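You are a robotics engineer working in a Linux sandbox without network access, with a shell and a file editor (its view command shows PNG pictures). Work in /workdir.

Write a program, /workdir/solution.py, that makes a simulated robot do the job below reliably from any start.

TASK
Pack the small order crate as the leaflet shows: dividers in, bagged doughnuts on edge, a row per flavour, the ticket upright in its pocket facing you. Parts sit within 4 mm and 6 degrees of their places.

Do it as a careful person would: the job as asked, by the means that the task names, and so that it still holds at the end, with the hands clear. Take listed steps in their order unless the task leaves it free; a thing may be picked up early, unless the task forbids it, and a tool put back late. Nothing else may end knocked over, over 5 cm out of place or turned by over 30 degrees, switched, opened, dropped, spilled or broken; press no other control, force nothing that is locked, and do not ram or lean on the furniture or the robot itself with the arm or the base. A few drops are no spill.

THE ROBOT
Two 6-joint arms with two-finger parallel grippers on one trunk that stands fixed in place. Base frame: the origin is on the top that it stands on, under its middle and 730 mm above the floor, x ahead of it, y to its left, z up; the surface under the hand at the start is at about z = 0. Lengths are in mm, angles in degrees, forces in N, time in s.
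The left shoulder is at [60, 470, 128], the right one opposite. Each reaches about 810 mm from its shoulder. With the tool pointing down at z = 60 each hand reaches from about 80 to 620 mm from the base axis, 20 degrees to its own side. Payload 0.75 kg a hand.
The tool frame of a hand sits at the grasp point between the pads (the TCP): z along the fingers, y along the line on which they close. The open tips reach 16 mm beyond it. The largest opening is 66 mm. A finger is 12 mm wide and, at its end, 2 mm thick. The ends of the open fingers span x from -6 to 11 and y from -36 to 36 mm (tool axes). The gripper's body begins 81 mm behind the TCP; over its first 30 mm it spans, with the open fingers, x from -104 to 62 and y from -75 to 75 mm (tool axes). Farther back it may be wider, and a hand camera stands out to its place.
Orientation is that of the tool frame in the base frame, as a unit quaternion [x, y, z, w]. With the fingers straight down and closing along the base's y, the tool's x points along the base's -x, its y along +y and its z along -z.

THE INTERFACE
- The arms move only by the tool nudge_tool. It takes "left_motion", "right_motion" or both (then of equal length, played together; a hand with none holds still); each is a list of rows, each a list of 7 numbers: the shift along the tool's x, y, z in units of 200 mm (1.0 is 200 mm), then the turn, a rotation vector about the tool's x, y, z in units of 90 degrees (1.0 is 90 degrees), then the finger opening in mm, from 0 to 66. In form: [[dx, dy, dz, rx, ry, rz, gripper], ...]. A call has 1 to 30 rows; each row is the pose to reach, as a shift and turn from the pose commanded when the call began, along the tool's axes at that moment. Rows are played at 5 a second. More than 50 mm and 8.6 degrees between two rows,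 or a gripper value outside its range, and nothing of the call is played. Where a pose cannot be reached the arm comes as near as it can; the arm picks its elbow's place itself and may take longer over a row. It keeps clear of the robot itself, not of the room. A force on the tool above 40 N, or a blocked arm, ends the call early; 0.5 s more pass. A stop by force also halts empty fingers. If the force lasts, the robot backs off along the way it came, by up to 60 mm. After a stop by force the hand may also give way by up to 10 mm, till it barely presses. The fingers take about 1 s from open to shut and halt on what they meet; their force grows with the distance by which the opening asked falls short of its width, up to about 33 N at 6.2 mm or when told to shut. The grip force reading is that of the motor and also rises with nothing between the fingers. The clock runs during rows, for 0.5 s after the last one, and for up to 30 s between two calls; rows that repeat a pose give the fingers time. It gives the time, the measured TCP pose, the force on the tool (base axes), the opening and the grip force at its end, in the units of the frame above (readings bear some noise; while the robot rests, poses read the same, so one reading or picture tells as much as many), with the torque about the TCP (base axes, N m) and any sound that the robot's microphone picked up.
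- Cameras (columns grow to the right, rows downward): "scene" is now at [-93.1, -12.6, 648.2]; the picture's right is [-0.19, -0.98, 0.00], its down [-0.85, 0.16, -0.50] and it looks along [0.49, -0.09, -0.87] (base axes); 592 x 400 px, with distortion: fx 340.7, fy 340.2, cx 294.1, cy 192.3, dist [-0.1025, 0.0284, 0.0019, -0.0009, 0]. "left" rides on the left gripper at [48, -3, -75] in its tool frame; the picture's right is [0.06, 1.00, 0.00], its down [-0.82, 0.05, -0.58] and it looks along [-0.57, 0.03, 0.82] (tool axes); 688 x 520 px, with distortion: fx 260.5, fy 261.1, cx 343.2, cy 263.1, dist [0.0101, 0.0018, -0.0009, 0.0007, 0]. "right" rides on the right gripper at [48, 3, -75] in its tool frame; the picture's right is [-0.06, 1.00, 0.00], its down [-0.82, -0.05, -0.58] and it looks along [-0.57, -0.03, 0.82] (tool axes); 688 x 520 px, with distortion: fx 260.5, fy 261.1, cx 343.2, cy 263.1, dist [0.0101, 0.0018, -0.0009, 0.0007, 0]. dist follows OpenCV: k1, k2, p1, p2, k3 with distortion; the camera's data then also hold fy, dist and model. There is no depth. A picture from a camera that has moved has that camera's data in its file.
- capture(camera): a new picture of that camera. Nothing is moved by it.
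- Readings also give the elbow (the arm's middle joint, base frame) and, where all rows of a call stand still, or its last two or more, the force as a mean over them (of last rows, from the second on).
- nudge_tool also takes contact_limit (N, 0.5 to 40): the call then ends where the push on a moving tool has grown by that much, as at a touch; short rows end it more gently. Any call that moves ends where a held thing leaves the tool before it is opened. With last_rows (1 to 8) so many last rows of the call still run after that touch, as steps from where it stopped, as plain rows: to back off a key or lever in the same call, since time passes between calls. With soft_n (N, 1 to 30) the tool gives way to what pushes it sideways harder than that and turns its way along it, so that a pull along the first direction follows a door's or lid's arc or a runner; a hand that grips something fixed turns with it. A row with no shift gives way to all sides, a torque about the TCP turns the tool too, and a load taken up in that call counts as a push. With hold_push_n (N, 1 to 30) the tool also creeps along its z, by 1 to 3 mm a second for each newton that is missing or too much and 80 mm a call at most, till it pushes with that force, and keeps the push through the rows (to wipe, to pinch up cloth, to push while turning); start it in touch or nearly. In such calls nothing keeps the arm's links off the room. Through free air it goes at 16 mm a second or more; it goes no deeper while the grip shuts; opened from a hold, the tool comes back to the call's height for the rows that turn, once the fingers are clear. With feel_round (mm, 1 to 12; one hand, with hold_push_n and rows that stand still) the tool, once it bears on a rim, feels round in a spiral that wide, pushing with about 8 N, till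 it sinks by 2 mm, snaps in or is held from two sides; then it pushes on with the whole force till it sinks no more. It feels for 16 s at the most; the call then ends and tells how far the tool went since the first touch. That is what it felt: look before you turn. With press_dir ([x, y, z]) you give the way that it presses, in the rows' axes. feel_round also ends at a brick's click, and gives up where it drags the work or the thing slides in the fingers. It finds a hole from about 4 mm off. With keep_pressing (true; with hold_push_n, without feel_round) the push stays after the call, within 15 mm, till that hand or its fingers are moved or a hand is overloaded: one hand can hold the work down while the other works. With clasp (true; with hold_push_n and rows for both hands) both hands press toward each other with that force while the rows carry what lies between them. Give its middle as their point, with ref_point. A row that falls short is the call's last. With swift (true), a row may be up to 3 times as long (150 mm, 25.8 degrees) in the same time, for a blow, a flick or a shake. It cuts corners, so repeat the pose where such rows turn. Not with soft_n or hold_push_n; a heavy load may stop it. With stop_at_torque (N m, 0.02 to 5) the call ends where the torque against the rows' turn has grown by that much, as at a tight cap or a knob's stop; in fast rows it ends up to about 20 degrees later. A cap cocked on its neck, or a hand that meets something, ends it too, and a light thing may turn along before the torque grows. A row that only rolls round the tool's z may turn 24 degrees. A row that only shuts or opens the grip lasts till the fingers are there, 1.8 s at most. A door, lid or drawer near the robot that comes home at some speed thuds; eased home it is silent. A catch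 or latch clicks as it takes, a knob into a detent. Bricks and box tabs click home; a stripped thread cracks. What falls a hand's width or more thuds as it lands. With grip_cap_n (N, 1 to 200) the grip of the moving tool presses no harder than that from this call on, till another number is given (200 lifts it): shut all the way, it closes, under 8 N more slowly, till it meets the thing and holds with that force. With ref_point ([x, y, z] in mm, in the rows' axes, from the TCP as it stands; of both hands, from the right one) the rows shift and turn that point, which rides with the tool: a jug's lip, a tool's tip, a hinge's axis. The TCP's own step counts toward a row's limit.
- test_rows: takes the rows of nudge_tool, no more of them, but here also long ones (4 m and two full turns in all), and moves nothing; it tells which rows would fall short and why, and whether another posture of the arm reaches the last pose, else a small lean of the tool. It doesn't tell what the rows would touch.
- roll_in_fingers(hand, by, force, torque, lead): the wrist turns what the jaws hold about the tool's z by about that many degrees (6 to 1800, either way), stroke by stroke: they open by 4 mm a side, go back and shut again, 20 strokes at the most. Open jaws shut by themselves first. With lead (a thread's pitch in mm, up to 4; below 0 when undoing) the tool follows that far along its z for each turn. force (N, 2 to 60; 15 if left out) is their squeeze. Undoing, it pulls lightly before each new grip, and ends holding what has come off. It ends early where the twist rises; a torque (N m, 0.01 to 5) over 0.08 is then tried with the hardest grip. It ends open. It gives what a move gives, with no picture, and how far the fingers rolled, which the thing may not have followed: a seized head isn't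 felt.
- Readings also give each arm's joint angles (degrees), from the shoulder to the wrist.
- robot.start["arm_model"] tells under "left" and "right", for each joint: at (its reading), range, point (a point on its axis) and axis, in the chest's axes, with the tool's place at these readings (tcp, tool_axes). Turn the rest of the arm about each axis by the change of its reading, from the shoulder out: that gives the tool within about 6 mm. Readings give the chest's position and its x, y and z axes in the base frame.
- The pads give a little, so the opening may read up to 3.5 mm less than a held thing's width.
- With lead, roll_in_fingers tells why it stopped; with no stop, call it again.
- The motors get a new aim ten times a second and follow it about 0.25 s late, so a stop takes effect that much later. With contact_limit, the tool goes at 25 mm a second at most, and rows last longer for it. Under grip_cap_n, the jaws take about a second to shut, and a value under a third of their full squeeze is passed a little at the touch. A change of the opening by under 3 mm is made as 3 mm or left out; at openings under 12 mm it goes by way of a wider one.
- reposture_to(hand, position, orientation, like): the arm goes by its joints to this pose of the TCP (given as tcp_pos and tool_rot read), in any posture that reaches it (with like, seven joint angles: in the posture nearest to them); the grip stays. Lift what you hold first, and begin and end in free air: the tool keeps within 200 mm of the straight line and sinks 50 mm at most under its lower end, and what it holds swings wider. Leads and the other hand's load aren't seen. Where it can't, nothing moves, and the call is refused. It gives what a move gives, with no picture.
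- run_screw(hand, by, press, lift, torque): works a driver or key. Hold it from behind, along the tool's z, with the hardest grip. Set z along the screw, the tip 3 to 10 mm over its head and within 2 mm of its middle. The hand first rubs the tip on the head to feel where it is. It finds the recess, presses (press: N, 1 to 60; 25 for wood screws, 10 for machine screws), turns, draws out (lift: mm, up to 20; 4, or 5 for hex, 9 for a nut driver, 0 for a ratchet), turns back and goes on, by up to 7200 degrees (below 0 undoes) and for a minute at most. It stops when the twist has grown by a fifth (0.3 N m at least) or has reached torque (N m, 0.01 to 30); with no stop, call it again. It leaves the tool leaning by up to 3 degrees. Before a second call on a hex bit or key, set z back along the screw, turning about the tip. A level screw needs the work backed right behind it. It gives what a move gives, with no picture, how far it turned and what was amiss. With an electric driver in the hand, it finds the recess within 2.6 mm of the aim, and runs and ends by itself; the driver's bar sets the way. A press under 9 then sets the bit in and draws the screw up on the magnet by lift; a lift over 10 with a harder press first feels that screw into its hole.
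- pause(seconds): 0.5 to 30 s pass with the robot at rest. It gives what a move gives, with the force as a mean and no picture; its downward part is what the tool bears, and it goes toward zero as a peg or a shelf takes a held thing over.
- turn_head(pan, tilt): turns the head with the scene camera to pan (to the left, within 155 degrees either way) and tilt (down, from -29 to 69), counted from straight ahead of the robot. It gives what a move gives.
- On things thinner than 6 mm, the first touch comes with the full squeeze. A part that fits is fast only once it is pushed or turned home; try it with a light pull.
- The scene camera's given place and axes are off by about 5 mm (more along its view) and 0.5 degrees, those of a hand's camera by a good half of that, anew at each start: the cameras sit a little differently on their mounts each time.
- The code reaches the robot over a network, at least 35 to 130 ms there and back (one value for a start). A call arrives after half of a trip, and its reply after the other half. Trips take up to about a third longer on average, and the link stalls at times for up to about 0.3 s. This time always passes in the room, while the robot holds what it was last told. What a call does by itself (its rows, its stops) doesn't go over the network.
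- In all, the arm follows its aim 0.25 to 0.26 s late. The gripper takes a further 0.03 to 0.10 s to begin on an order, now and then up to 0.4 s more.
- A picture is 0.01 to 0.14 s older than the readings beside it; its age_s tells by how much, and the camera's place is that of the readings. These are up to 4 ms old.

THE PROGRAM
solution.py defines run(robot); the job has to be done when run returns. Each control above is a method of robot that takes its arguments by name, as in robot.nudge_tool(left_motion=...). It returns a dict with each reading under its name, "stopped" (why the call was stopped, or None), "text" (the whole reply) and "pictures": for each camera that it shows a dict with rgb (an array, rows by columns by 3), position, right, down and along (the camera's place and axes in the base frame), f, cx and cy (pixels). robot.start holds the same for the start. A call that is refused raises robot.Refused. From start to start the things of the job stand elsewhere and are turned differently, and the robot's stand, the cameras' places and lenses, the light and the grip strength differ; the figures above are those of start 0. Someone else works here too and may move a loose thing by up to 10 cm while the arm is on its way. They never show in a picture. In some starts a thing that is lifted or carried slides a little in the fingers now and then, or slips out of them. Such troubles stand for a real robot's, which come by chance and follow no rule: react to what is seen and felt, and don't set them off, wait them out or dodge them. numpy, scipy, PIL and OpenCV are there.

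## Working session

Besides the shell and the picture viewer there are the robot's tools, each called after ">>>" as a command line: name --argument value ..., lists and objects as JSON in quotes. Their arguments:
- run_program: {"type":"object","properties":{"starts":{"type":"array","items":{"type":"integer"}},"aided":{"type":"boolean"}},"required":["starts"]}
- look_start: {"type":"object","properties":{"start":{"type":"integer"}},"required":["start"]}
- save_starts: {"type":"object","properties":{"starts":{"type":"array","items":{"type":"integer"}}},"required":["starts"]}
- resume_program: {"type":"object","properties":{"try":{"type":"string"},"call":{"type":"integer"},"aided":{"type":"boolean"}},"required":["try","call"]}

Start 0 reads:
time_s: 0.0
left_tcp_pos: [396.0, 469.9, 204.5]
left_tool_rot: [-0.001, 1.0, 0.001, -0.005]
left_ft_force: [0.2, -0.6, 0.0]
left_ft_torque: [0.0, 0.0, 0.0]
left_grip_width: 66.0
left_gripper_force: 0.0
left_joint angles: [0.1, -3.9, 0.0, 99.0, -0.1, 85.5, 0.1]
left_elbow: [99.0, 470.1, 431.1]
right_tcp_pos: [395.4, -469.5, 204.4]
right_tool_rot: [0.001, 1.0, -0.001, -0.005]
right_ft_force: [0.0, 0.9, 0.3]
right_ft_torque: [-0.03, -0.03, 0.0]
right_grip_width: 66.0
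right_gripper_force: 0.1
right_joint angles: [0.1, -3.9, 0.0, 99.2, -0.1, 85.4, 0.2]
right_elbow: [98.9, -469.9, 431.1]
chest position: [0.0, 0.1, 127.9]
chest axes: [[1.0, 0.0, 0.0], [0.0, 1.0, 0.0], [0.0, 0.0, 1.0]]
head pan, tilt: [-10.7, 60.3]
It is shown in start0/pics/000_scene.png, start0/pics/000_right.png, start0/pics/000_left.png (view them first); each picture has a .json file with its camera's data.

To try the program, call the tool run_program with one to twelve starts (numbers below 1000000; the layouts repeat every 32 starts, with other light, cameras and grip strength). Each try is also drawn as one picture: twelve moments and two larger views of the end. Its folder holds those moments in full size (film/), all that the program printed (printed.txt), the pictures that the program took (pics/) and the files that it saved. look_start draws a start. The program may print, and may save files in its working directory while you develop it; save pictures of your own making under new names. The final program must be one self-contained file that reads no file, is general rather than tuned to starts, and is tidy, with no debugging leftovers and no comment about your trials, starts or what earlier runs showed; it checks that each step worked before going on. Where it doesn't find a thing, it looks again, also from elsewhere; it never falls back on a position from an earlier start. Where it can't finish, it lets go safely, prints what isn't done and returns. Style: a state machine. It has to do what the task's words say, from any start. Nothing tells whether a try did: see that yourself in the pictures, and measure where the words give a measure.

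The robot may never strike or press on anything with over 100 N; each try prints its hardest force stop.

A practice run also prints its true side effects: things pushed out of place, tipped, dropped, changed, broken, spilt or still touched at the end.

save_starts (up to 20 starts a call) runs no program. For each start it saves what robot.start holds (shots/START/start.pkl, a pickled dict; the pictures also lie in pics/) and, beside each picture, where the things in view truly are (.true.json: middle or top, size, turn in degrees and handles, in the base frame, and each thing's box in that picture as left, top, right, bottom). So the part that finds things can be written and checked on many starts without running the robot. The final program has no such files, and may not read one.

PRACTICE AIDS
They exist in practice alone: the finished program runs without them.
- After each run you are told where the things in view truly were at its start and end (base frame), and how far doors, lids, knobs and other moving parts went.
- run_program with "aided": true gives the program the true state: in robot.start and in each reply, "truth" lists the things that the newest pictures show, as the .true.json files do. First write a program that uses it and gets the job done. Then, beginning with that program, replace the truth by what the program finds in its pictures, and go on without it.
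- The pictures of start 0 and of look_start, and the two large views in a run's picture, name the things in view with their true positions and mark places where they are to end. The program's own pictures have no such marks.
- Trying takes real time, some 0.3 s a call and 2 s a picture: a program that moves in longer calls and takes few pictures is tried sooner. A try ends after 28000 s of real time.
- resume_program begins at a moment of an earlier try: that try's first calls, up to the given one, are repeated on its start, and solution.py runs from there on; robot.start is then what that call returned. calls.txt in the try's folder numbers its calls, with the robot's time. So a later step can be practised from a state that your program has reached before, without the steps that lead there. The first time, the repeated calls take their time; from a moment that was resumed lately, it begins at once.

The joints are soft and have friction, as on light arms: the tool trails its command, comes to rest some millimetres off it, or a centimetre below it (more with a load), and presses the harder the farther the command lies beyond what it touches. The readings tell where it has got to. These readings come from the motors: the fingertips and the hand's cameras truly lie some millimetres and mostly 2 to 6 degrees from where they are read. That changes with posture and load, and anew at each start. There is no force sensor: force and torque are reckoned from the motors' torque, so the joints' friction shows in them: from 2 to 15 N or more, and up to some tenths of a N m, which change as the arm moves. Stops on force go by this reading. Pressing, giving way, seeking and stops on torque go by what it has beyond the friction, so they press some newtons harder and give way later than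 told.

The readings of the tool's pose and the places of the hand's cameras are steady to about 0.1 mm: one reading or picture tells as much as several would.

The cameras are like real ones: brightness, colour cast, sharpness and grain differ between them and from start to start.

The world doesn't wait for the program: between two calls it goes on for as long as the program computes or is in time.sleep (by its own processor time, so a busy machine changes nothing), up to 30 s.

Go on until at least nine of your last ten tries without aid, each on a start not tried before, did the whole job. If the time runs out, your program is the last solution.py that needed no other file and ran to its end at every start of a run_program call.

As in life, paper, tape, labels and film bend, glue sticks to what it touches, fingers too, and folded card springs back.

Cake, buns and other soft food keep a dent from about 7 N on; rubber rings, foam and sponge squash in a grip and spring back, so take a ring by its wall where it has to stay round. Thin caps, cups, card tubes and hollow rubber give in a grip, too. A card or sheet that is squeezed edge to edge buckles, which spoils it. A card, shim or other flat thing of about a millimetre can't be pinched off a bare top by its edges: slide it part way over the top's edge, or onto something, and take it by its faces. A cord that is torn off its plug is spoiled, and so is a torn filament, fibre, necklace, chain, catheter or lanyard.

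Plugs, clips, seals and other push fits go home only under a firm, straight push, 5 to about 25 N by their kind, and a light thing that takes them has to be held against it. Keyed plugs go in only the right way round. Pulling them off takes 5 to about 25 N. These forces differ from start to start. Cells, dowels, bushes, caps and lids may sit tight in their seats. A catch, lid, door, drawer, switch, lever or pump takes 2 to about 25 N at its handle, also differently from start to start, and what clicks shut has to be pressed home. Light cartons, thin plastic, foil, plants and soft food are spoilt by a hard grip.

```bash
cd /workdir; ls -laR . | head -50; nproc; free -g; python3 -c "import numpy, scipy, cv2, PIL; print(numpy.__version__, scipy.__version__, cv2.__version__, PIL.__version__)"; python3 --version
```

```text
.:
total 16
drwxr-xr-x  4 agent agent 4096 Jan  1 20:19 .
drwxr-xr-x 22 root  root  4096 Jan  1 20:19 ..
drwxr-xr-x  2 agent agent 4096 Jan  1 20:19 pics
drwxr-xr-x  3 agent agent 4096 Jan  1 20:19 start0

./pics:
total 8
drwxr-xr-x 2 agent agent 4096 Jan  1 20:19 .
drwxr-xr-x 4 agent agent 4096 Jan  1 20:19 ..

./start0:
total 12
drwxr-xr-x 3 agent agent 4096 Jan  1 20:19 .
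drwxr-xr-x 4 agent agent 4096 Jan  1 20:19 ..
drwxr-xr-x 2 agent agent 4096 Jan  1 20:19 pics

./start0/pics:
total 1244
drwxr-xr-x 2 agent agent   4096 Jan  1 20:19 .
drwxr-xr-x 3 agent agent   4096 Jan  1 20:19 ..
-rw-r--r-- 1 agent agent    272 Jan  1  1970 000_left.json
-rw-r--r-- 1 agent agent 485069 Jan  1  1970 000_left.png
-rw-r--r-- 1 agent agent    276 Jan  1  1970 000_right.json
-rw-r--r-- 1 agent agent 454146 Jan  1  1970 000_right.png
-rw-r--r-- 1 agent agent    273 Jan  1  1970 000_scene.json
-rw-r--r-- 1 agent agent 310162 Jan  1  1970 000_scene.png
2
               total        used        free      shared  buff/cache   available
Mem:               3           0           3           0           0           3
Swap:              0           0           0
2.3.5 1.16.1 4.12.0 12.3.0
Python 3.13.15
```

View /workdir/start0/pics/000_scene.png

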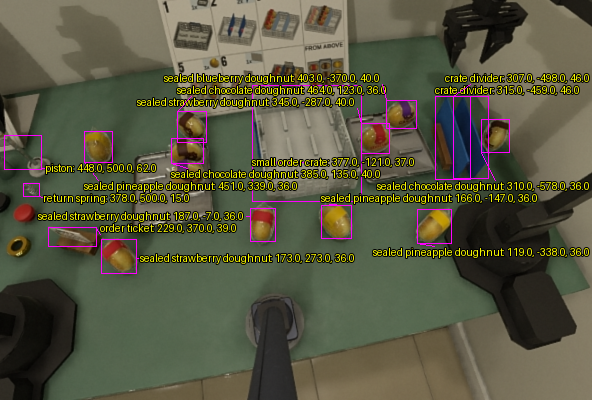

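View /workdir/start0/pics/000_right.png

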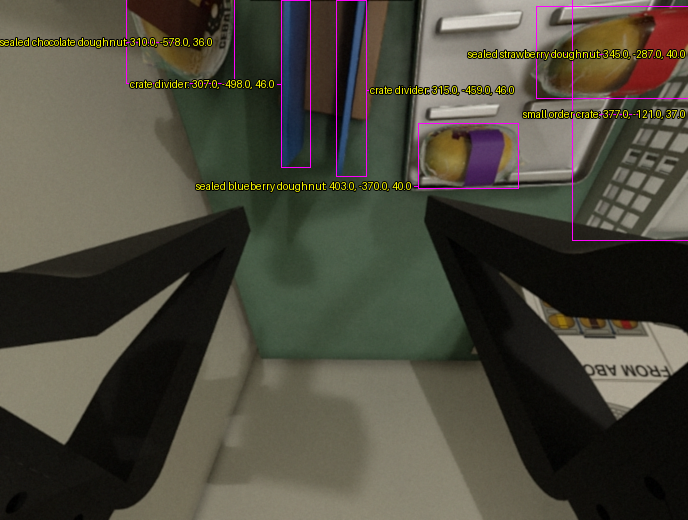

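View /workdir/start0/pics/000_left.png

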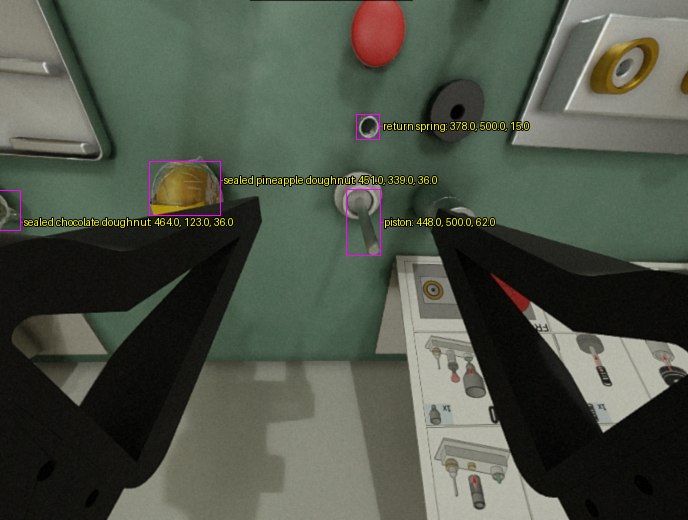

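>>> save_starts --starts '[0,1,2,3,4,5,6,7,8,9,10,11]'

```text
shots/0: start.pkl, pics/000_scene.true.json, pics/000_right.true.json, pics/000_left.true.json
shots/1: start.pkl, pics/000_scene.true.json, pics/000_right.true.json, pics/000_left.true.json
shots/2: start.pkl, pics/000_scene.true.json, pics/000_right.true.json, pics/000_left.true.json
shots/3: start.pkl, pics/000_scene.true.json, pics/000_right.true.json, pics/000_left.true.json
shots/4: start.pkl, pics/000_scene.true.json, pics/000_right.true.json, pics/000_left.true.json
shots/5: start.pkl, pics/000_scene.true.json, pics/000_right.true.json, pics/000_left.true.json
shots/6: start.pkl, pics/000_scene.true.json, pics/000_right.true.json, pics/000_left.true.json
shots/7: start.pkl, pics/000_scene.true.json, pics/000_right.true.json, pics/000_left.true.json
shots/8: start.pkl, pics/000_scene.true.json, pics/000_right.true.json, pics/000_left.true.json
shots/9: start.pkl, pics/000_scene.true.json, pics/000_right.true.json, pics/000_left.true.json
shots/10: start.pkl, pics/000_scene.true.json, pics/000_right.true.json, pics/000_left.true.json
shots/11: start.pkl, pics/000_scene.true.json, pics/000_right.true.json, pics/000_left.true.json
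```

```bash
cd /workdir; cat start0/pics/*.json; ls -R shots | head -40
```

```text
{"position": [349.9, 465.9, 280.3], "right": [-0.0611, 0.9981, 0.0026], "down": [0.8216, 0.0488, 0.5679], "along": [0.5668, 0.0368, -0.823], "f": 260.5, "cx": 343.2, "cy": 263.1, "fy": 261.1, "dist": [0.0101, 0.0018, -0.0009, 0.0007, 0], "model": "radial", "age_s": 0.029}{"position": [348.2, -465.6, 278.2], "right": [0.0607, 0.9981, -0.0016], "down": [0.8222, -0.0492, 0.5672], "along": [0.5661, -0.0357, -0.8236], "f": 260.5, "cx": 343.2, "cy": 263.1, "fy": 261.1, "dist": [0.0101, 0.0018, -0.0009, 0.0007, 0], "model": "radial", "age_s": 0.027}{"position": [-93.1, -12.6, 648.2], "right": [-0.1856, -0.9826, 0.0], "down": [-0.8533, 0.1611, -0.496], "along": [0.4873, -0.092, -0.8684], "f": 340.7, "cx": 294.1, "cy": 192.3, "fy": 340.2, "dist": [-0.1025, 0.0284, 0.0019, -0.0009, 0], "model": "radial", "age_s": 0.022}shots:
0
1
10
11
2
3
4
5
6
7
8
9

shots/0:
pics
start.pkl

shots/0/pics:
000_left.json
000_left.png
000_left.true.json
000_right.json
000_right.png
000_right.true.json
000_scene.json
000_scene.png
000_scene.true.json

shots/1:
pics
start.pkl

shots/1/pics:
000_left.json
000_left.png
000_left.true.json
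000_right.json
000_right.png
000_right.true.json
```

```bash
cd /workdir; cat shots/0/pics/000_scene.true.json; echo; python3 -c "
import pickle
d=pickle.load(open('shots/0/start.pkl','rb'))
for k,v in d.items():
    if k=='pictures':
        for c,p in v.items(): print(c,{a:(b if a!='rgb' else b.shape) for a,b in p.items()})
    else: print(repr(k),':',v)
"
```

```text
{"time_s": 0.0, "things": [{"name": "small order crate", "centre": [377.0, -121.0, 37.0], "size": [250.0, 200.0, 73.0], "yaw": -1.0, "tilt": 0, "foot_top_z": [0.0, 73.0], "box": [252, 85, 361, 201]}, {"name": "sealed strawberry doughnut", "centre": [173.0, 273.0, 36.0], "size": [72.0, 41.0, 72.0], "yaw": 36.0, "tilt": 0, "foot_top_z": [0.0, 72.0], "box": [101, 239, 136, 273]}, {"name": "sealed strawberry doughnut", "centre": [187.0, -7.0, 36.0], "size": [72.0, 41.0, 72.0], "yaw": -21.0, "tilt": 0, "foot_top_z": [0.0, 72.0], "box": [250, 208, 275, 241]}, {"name": "sealed strawberry doughnut", "centre": [345.0, -287.0, 40.0], "size": [72.0, 41.0, 72.0], "yaw": -89.0, "tilt": 0, "foot_top_z": [4.0, 76.0], "box": [361, 123, 389, 153]}, {"name": "sealed chocolate doughnut", "centre": [464.0, 123.0, 36.0], "size": [72.0, 41.0, 72.0], "yaw": -135.0, "tilt": 0, "foot_top_z": [0.0, 72.0], "box": [177, 111, 206, 142]}, {"name": "sealed chocolate doughnut", "centre": [385.0, 135.0, 40.0], "size": [72.0, 41.0, 72.0], "yaw": -90.0, "tilt": 0, "foot_top_z": [4.0, 76.0], "box": [171, 138, 203, 163]}, {"name": "sealed chocolate doughnut", "centre": [310.0, -578.0, 36.0], "size": [72.0, 41.0, 72.0], "yaw": 148.0, "tilt": 0, "foot_top_z": [0.0, 72.0], "box": [481, 119, 509, 152]}, {"name": "sealed pineapple doughnut", "centre": [451.0, 339.0, 36.0], "size": [72.0, 41.0, 72.0], "yaw": -1.0, "tilt": 0, "foot_top_z": [0.0,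 72.0], "box": [84, 131, 112, 162]}, {"name": "sealed pineapple doughnut", "centre": [166.0, -147.0, 36.0], "size": [72.0, 41.0, 72.0], "yaw": -153.0, "tilt": 0, "foot_top_z": [0.0, 72.0], "box": [321, 205, 351, 238]}, {"name": "sealed pineapple doughnut", "centre": [119.0, -338.0, 36.0], "size": [72.0, 41.0, 72.0], "yaw": -62.0, "tilt": 0, "foot_top_z": [0.0, 72.0], "box": [417, 209, 451, 243]}, {"name": "crate divider", "centre": [315.0, -459.0, 46.0], "size": [4.0, 185.0, 76.0], "yaw": -100.0, "tilt": 0, "foot_top_z": [8.0, 84.0], "box": [435, 96, 470, 179]}, {"name": "crate divider", "centre": [307.0, -498.0, 46.0], "size": [4.0, 185.0, 76.0], "yaw": -100.0, "tilt": 0, "foot_top_z": [8.0, 84.0], "box": [453, 96, 488, 178]}, {"name": "order ticket", "centre": [229.0, 370.0, 39.0], "size": [70.0, 2.0, 62.0], "yaw": -112.0, "tilt": 0, "foot_top_z": [8.0, 70.0], "box": [48, 227, 96, 246]}, {"name": "piston", "centre": [448.0, 500.0, 62.0], "size": [26.0, 26.0, 115.0], "yaw": -90.0, "tilt": 0, "foot_top_z": [4.0, 119.0], "box": [4, 135, 41, 169]}, {"name": "return spring", "centre": [378.0, 500.0, 15.0], "size": [18.0, 18.0, 30.0], "yaw": -90.0, "tilt": 0, "foot_top_z": [0.0, 30.0], "box": [23, 183, 39, 196]}, {"name": "sealed blueberry doughnut", "centre": [403.0, -370.0, 40.0], "size": [72.0, 41.0, 72.0], "yaw": -89.0, "tilt": 0, "foot_top_z": [4.0, 76.0], "box": [386, 100, 416, 128]}]}
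'stopped' : None
'text' : time_s: 0.0
left_tcp_pos: [396.0, 469.9, 204.5]
left_tool_rot: [-0.001, 1.0, 0.001, -0.005]
left_ft_force: [0.2, -0.6, 0.0]
left_ft_torque: [0.0, 0.0, 0.0]
left_grip_width: 66.0
left_gripper_force: 0.0
left_joint angles: [0.1, -3.9, 0.0, 99.0, -0.1, 85.5, 0.1]
left_elbow: [99.0, 470.1, 431.1]
right_tcp_pos: [395.4, -469.5, 204.4]
right_tool_rot: [0.001, 1.0, -0.001, -0.005]
right_ft_force: [0.0, 0.9, 0.3]
right_ft_torque: [-0.03, -0.03, 0.0]
right_grip_width: 66.0
right_gripper_force: 0.1
right_joint angles: [0.1, -3.9, 0.0, 99.2, -0.1, 85.4, 0.2]
right_elbow: [98.9, -469.9, 431.1]
chest position: [0.0, 0.1, 127.9]
chest axes: [[1.0, 0.0, 0.0], [0.0, 1.0, 0.0], [0.0, 0.0, 1.0]]
head pan, tilt: [-10.7, 60.3]
'time_s' : 0.0
'left_tcp_pos' : [396.0, 469.9, 204.5]
'left_tool_rot' : [-0.001, 1.0, 0.001, -0.005]
'left_ft_force' : [0.2, -0.6, 0.0]
'left_ft_torque' : [0.0, 0.0, 0.0]
'left_grip_width' : 66.0
'left_gripper_force' : 0.0
'left_joint angles' : [0.1, -3.9, 0.0, 99.0, -0.1, 85.5, 0.1]
'left_elbow' : [99.0, 470.1, 431.1]
'right_tcp_pos' : [395.4, -469.5, 204.4]
'right_tool_rot' : [0.001, 1.0, -0.001, -0.005]
'right_ft_force' : [0.0, 0.9, 0.3]
'right_ft_torque' : [-0.03, -0.03, 0.0]
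'right_grip_width' : 66.0
'right_gripper_force' : 0.1
'right_joint angles' : [0.1, -3.9, 0.0, 99.2, -0.1, 85.4, 0.2]
'right_elbow' : [98.9, -469.9, 431.1]
'chest position' : [0.0, 0.1, 127.9]
'chest axes' : [[1.0, 0.0, 0.0], [0.0, 1.0, 0.0], [0.0, 0.0, 1.0]]
'head pan, tilt' : [-10.7, 60.3]
scene {'position': array([-93.1, -12.6, 648.2]), 'right': array([-0.1856, -0.9826,  0.    ]), 'down': array([-0.8533,  0.1611, -0.496 ]), 'along': array([ 0.4873, -0.092 , -0.8684]), 'f': 340.7, 'cx': 294.1, 'cy': 192.3, 'fy': 340.2, 'dist': array([-0.1025,  0.0284,  0.0019, -0.0009,  0.    ]), 'model': 'radial', 'age_s': 0.022, 'rgb': (400, 592, 3)}
right {'position': array([ 348.2, -465.6,  278.2]), 'right': array([ 0.0607,  0.9981, -0.0016]), 'down': array([ 0.8222, -0.0492,  0.5672]), 'along': array([ 0.5661, -0.0357, -0.8236]), 'f': 260.5, 'cx': 343.2, 'cy': 263.1, 'fy': 261.1, 'dist': array([ 0.0101,  0.0018, -0.0009,  0.0007,  0.    ]), 'model': 'radial', 'age_s': 0.027, 'rgb': (520, 688, 3)}
left {'position': array([349.9, 465.9, 280.3]), 'right': array([-0.0611,  0.9981,  0.0026]), 'down': array([0.8216, 0.0488, 0.5679]), 'along': array([ 0.5668,  0.0368, -0.823 ]), 'f': 260.5, 'cx': 343.2, 'cy': 263.1, 'fy': 261.1, 'dist': array([ 0.0101,  0.0018, -0.0009,  0.0007,  0.    ]), 'model': 'radial', 'age_s': 0.029, 'rgb': (520, 688, 3)}
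'arm_model' : {'left': {'at': [0.06, -3.86, 0.0, 99.01, -0.08, 85.45, 0.09], 'range': [[-175.0, 175.0], [-104.0, 70.0], [0.0, 0.0], [2.0, 178.0], [-175.0, 175.0], [-105.0, 126.0], [-175.0, 175.0]], 'point': [[60.0, 470.0, -48.0], [60.0, 470.0, 0.0], [60.0, 470.0, 0.0], [99.2, 470.0, 303.4], [298.4, 469.8, 285.4], [398.0, 469.7, 276.4], [396.9, 469.8, 171.7]], 'axis': [[0.0, 0.0, -1.0], [0.001, 1.0, 0.0], [0.0, 0.0, 0.0], [0.001, 1.0, 0.0], [-0.996, 0.001, 0.0897], [0.0011, 1.0, 0.0015], [0.0105, -0.0015, 0.9999]], 'slides': [False, False, False, False, False, False, False], 'tcp': [396.0, 470.0, 76.7], 'tool_axes': [[-1.0, -0.0012, 0.0097], [-0.0012, 1.0, 0.0015], [-0.0097, 0.0015, -1.0]]}, 'right': {'at': [0.14, -3.94, 0.0, 99.16, -0.09, 85.4, 0.16], 'range': [[-175.0, 175.0], [-104.0, 70.0], [0.0, 0.0], [2.0, 178.0], [-175.0, 175.0], [-105.0, 126.0], [-175.0, 175.0]], 'point': [[60.0, -470.0, -48.0], [60.0, -470.0, 0.0], [60.0, -470.0, 0.0], [98.8, -469.9, 303.4], [298.0, -469.4, 285.2], [397.6, -469.2, 276.1], [396.4, -469.4, 171.3]], 'axis': [[0.0, 0.0, 1.0], [-0.0024, 1.0, 0.0], [0.0, 0.0, 0.0], [-0.0024, 1.0, 0.0], [0.9958, 0.0024, -0.0911], [-0.0026, 1.0, -0.0016], [-0.011, -0.0016, -0.9999]], 'slides': [False, False, False, False, False, False, False], 'tcp': [395.4, -469.5, 76.4], 'tool_axes': [[-0.9999, 0.0011, 0.0102], [0.0011, 1.0, -0.0017], [-0.0102, -0.0016, -0.9999]]}}
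```

```bash
cd /workdir; python3 -c "
import cv2,numpy as np
for k in range(2):
    ims=[cv2.imread(f'shots/{i}/pics/000_scene.png') for i in range(6*k,6*k+6)]
    ims=[cv2.resize(i,None,fx=1.5,fy=1.5,interpolation=cv2.INTER_CUBIC) for i in ims]
    cv2.imwrite(f'pics/m{k}.png',np.vstack([np.hstack(ims[0:2]),np.hstack(ims[2:4]),np.hstack(ims[4:6])]))
im=cv2.imread('shots/0/pics/000_scene.png')
cv2.imwrite('pics/s0.png',cv2.resize(im,None,fx=3,fy=3,interpolation=cv2.INTER_CUBIC))
"
```

```text
(no output)
```

View /workdir/pics/s0.png

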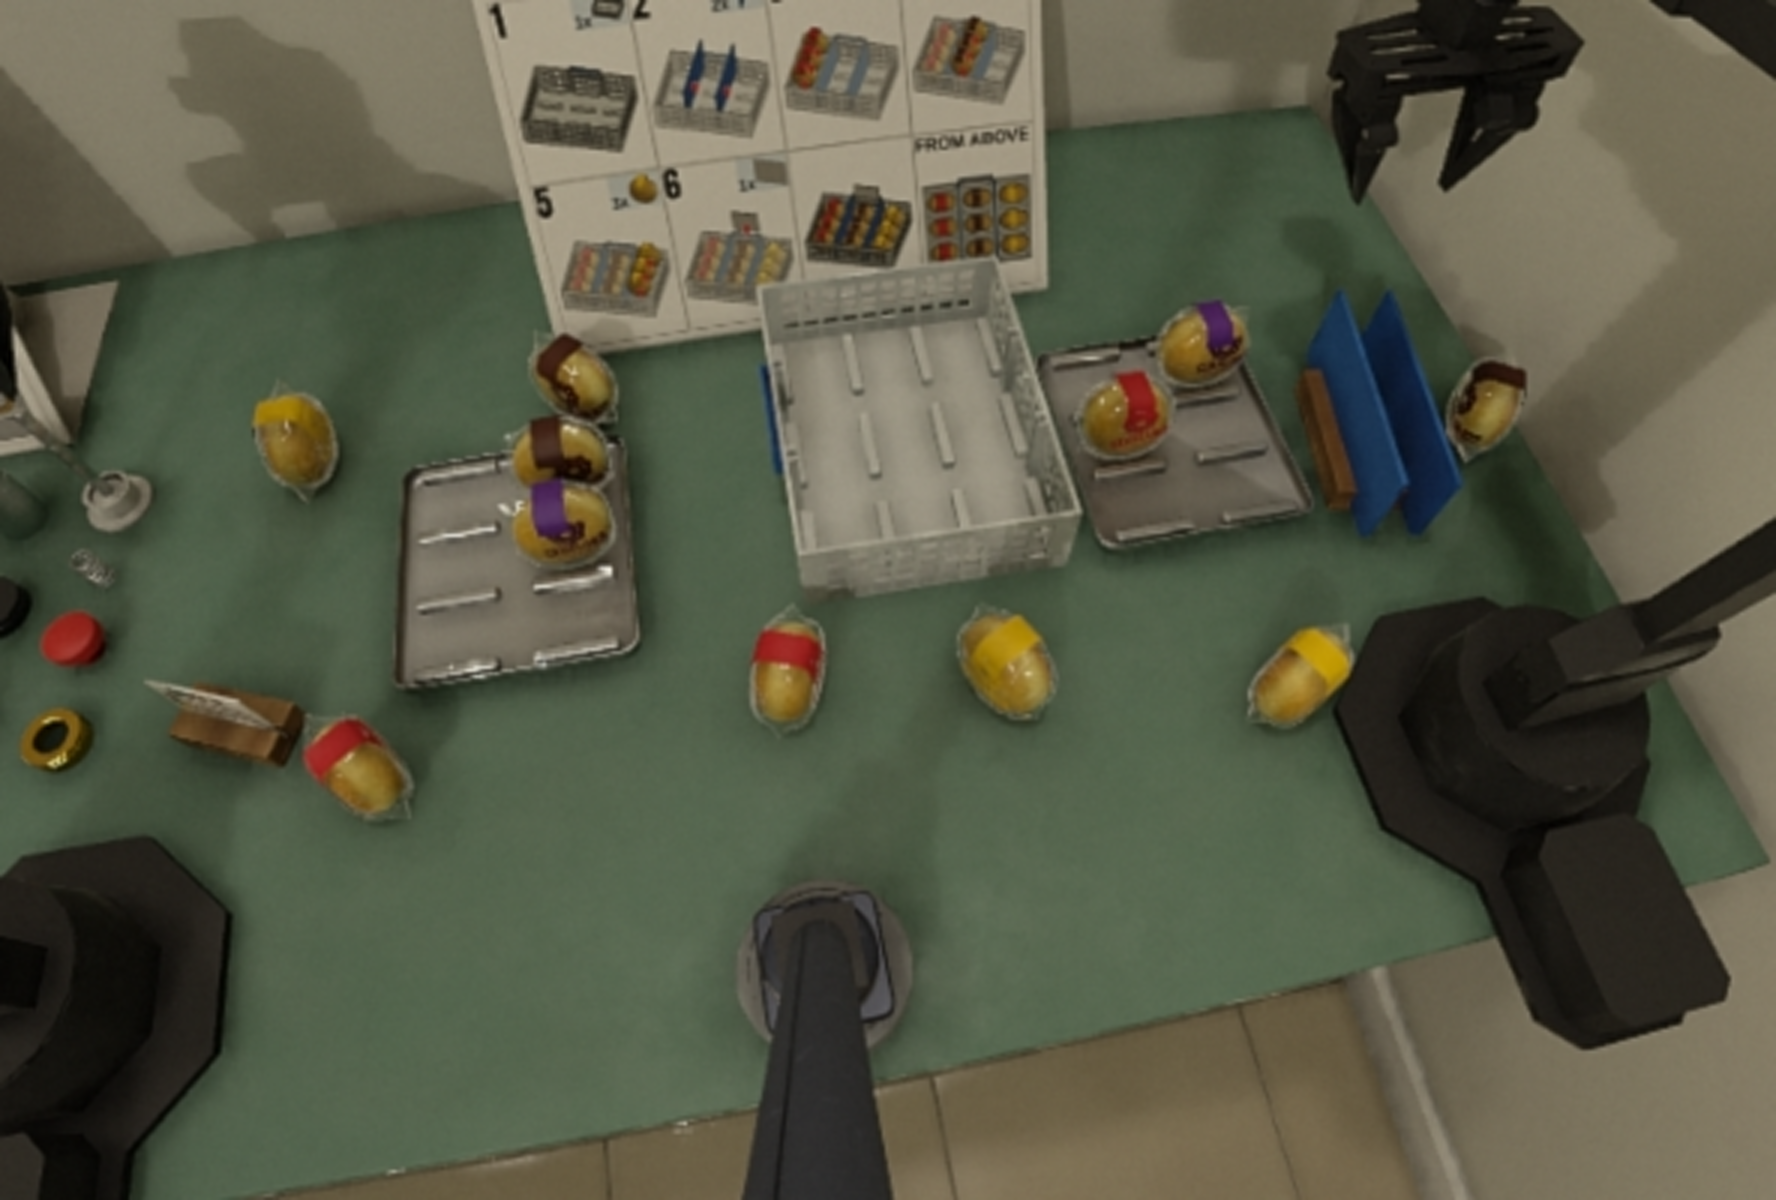

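View /workdir/pics/m0.png

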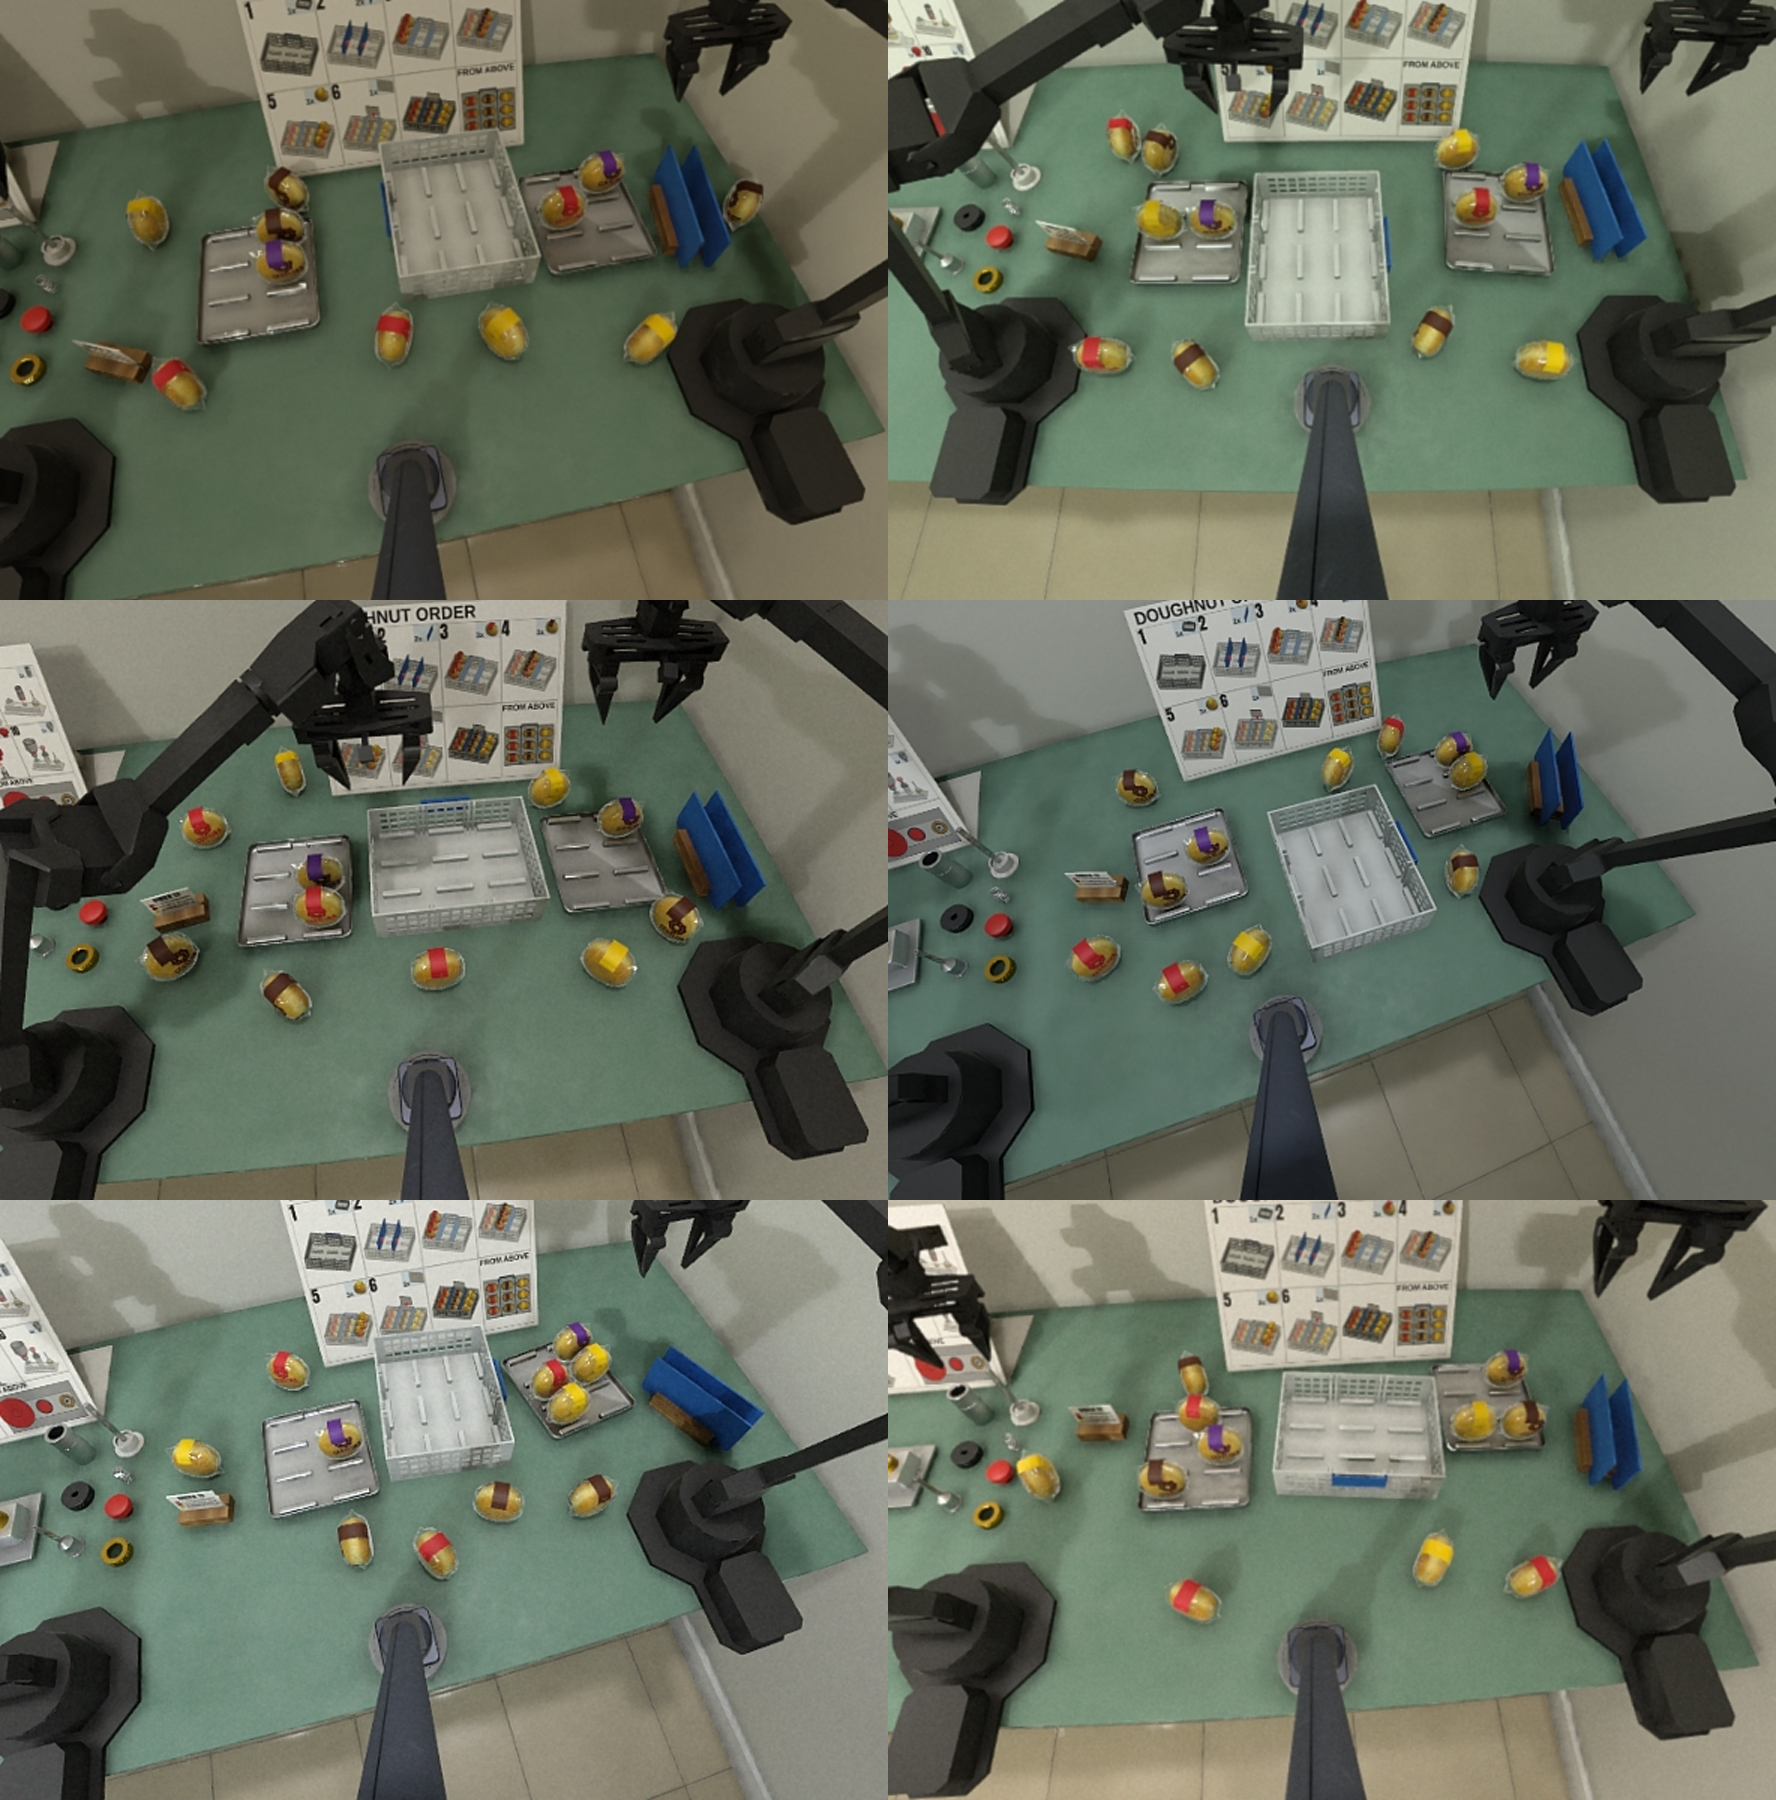

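View /workdir/pics/m1.png

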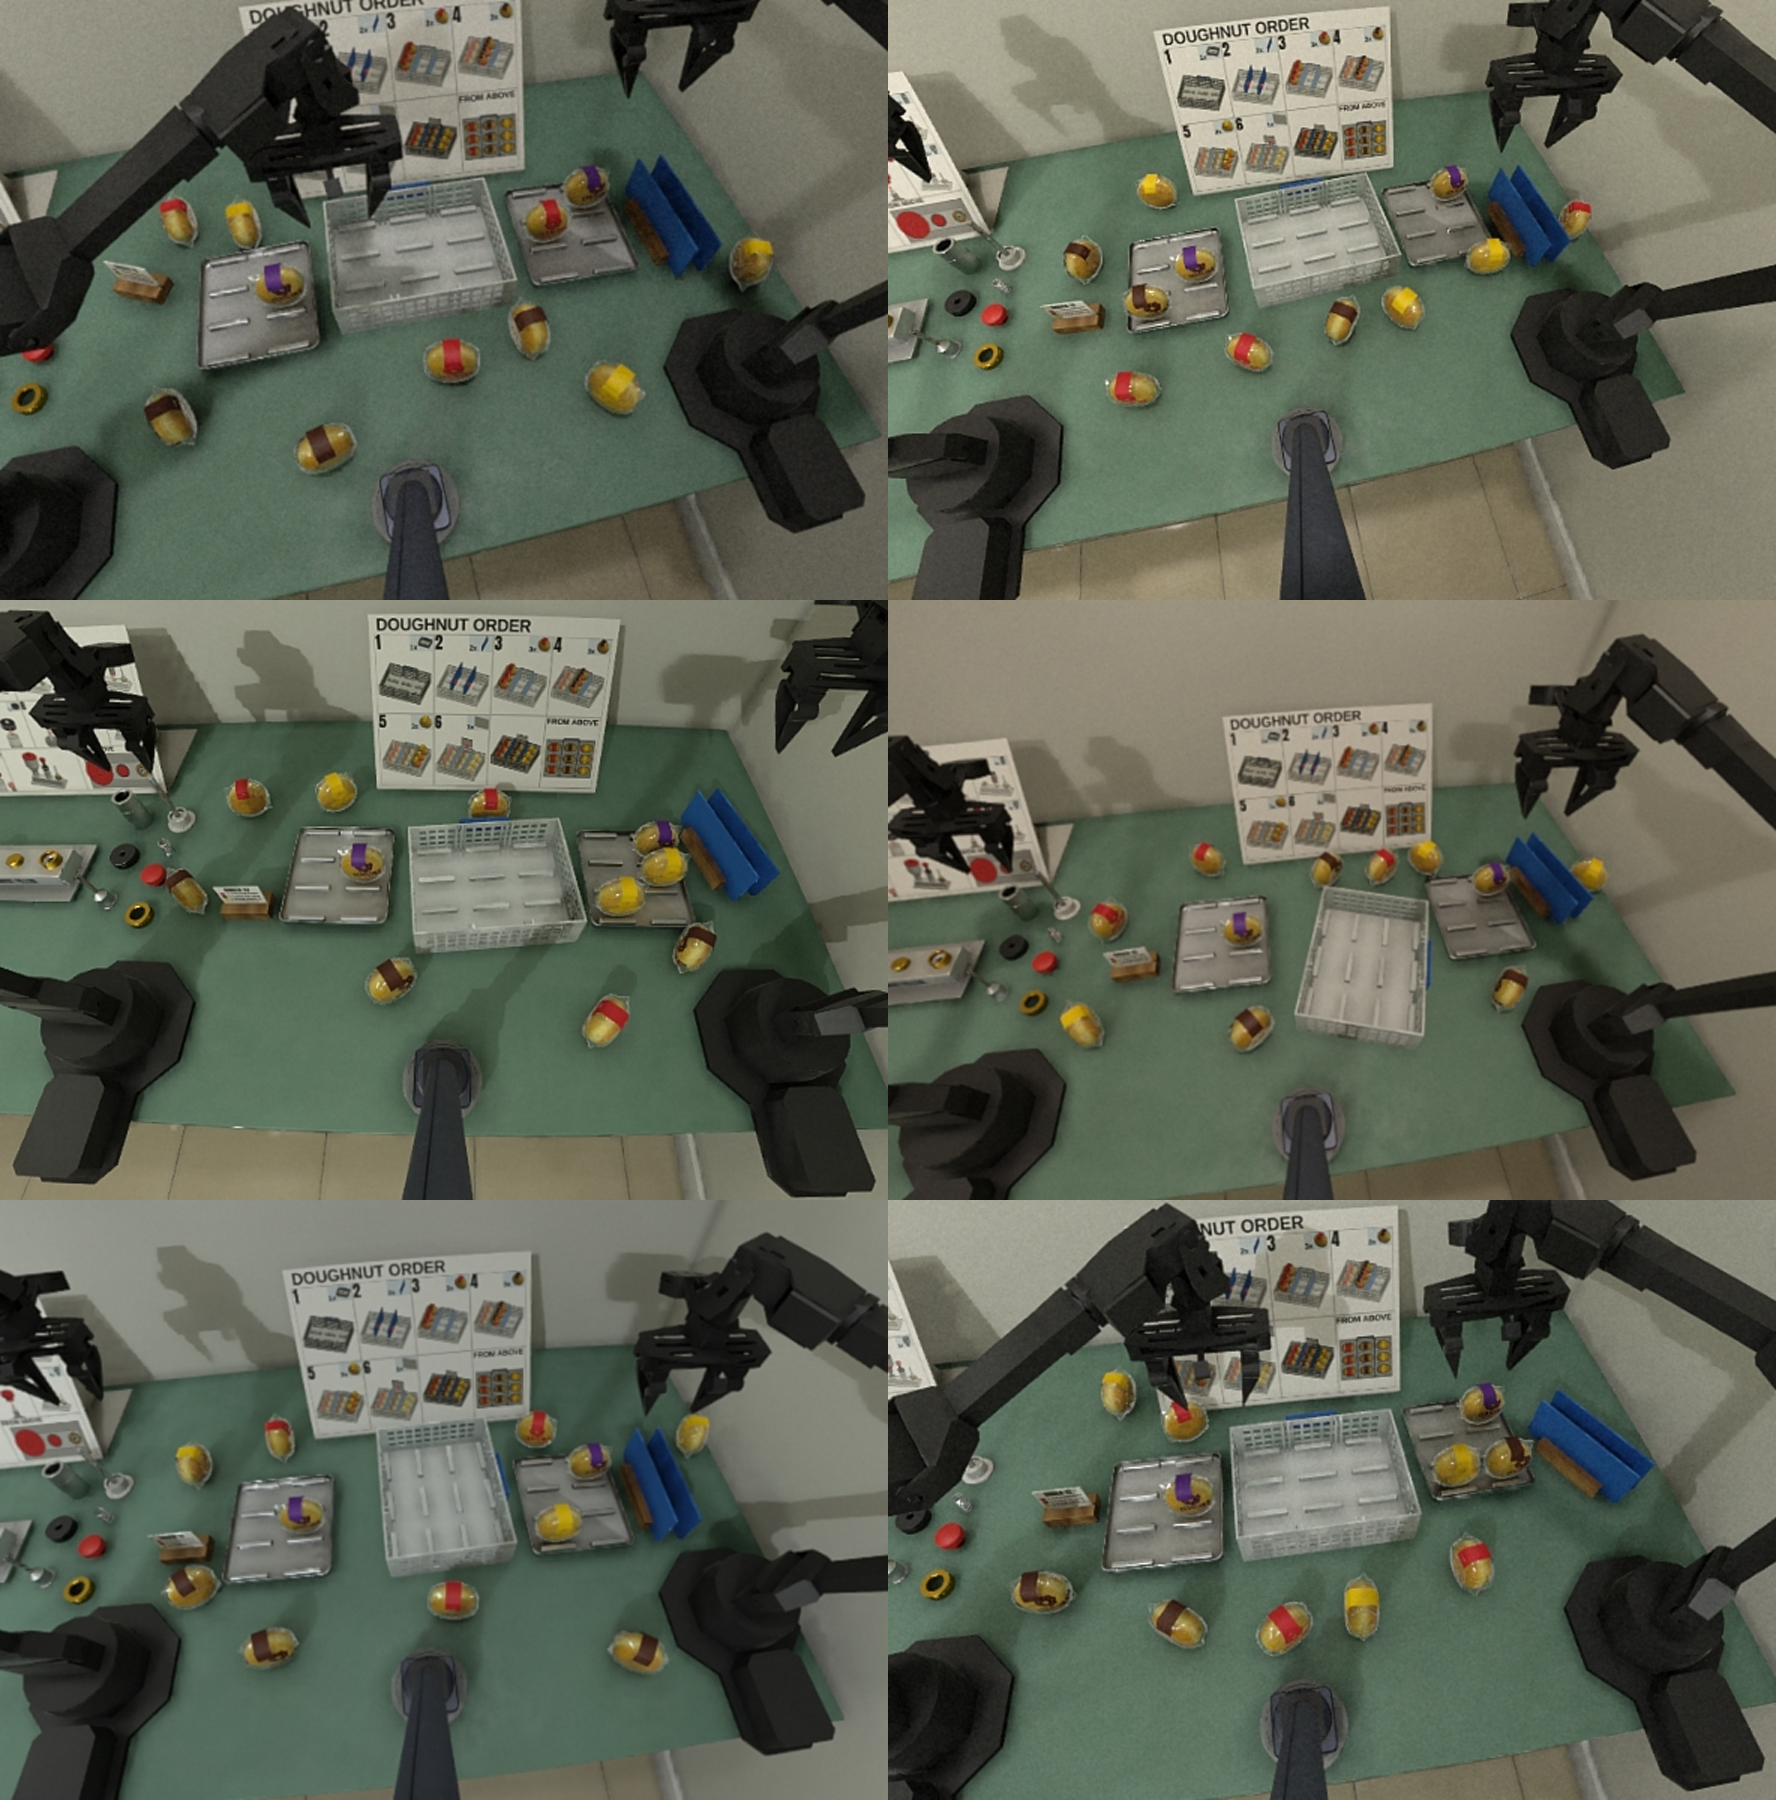

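>>> look_start --start 8

```text
time_s: 0.0
left_tcp_pos: [395.6, 469.9, 204.2]
left_tool_rot: [-0.001, 1.0, 0.001, -0.005]
left_ft_force: [-0.4, 0.9, -0.2]
left_ft_torque: [-0.01, -0.01, -0.03]
left_grip_width: 66.1
left_gripper_force: 0.1
left_joint angles: [0.1, -3.9, 0.0, 99.1, -0.1, 85.4, 0.1]
left_elbow: [99.1, 470.1, 430.8]
right_tcp_pos: [305.7, -408.4, 332.0]
right_tool_rot: [-0.001, 1.0, -0.001, -0.003]
right_ft_force: [0.3, 0.4, -0.3]
right_ft_torque: [0.01, 0.02, 0.0]
right_grip_width: 66.1
right_gripper_force: 0.0
right_joint angles: [14.0, -16.6, 0.0, 87.2, 0.0, 109.7, 14.0]
right_elbow: [33.0, -477.0, 432.9]
chest position: [0.1, -0.1, 128.0]
chest axes: [[1.0, 0.0004, 0.0], [-0.0004, 1.0, 0.0], [0.0, 0.0, 1.0]]
head pan, tilt: [1.1, 58.8]
pictures: runs/002_start8/pics/000_scene.png, runs/002_start8/pics/000_right.png, runs/002_start8/pics/000_left.png
```

>>> save_starts --starts '[12,13,14,15,16,17,18,19,20,21,22,23,24,25,26,27,28,29,30,31]'

```text
shots/12: start.pkl, pics/000_scene.true.json, pics/000_right.true.json, pics/000_left.true.json
shots/13: start.pkl, pics/000_scene.true.json, pics/000_right.true.json, pics/000_left.true.json
shots/14: start.pkl, pics/000_scene.true.json, pics/000_right.true.json, pics/000_left.true.json
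shots/15: start.pkl, pics/000_scene.true.json, pics/000_right.true.json, pics/000_left.true.json
shots/16: start.pkl, pics/000_scene.true.json, pics/000_right.true.json, pics/000_left.true.json
shots/17: start.pkl, pics/000_scene.true.json, pics/000_right.true.json, pics/000_left.true.json
shots/18: start.pkl, pics/000_scene.true.json, pics/000_right.true.json, pics/000_left.true.json
shots/19: start.pkl, pics/000_scene.true.json, pics/000_right.true.json, pics/000_left.true.json
shots/20: start.pkl, pics/000_scene.true.json, pics/000_right.true.json, pics/000_left.true.json
shots/21: start.pkl, pics/000_scene.true.json, pics/000_right.true.json, pics/000_left.true.json
shots/22: start.pkl, pics/000_scene.true.json, pics/000_right.true.json, pics/000_left.true.json
shots/23: start.pkl, pics/000_scene.true.json, pics/000_right.true.json, pics/000_left.true.json
shots/24: start.pkl, pics/000_scene.true.json, pics/000_right.true.json, pics/000_left.true.json
shots/25: start.pkl, pics/000_scene.true.json, pics/000_right.true.json, pics/000_left.true.json
shots/26: start.pkl, pics/000_scene.true.json, pics/000_right.true.json, pics/000_left.true.json
shots/27: start.pkl, pics/000_scene.true.json, pics/000_right.true.json, pics/000_left.true.json
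shots/28: start.pkl, pics/000_scene.true.json, pics/000_right.true.json, pics/000_left.true.json
shots/29: start.pkl, pics/000_scene.true.json, pics/000_right.true.json, pics/000_left.true.json
shots/30: start.pkl, pics/000_scene.true.json, pics/000_right.true.json, pics/000_left.true.json
shots/31: start.pkl, pics/000_scene.true.json, pics/000_right.true.json, pics/000_left.true.json
```

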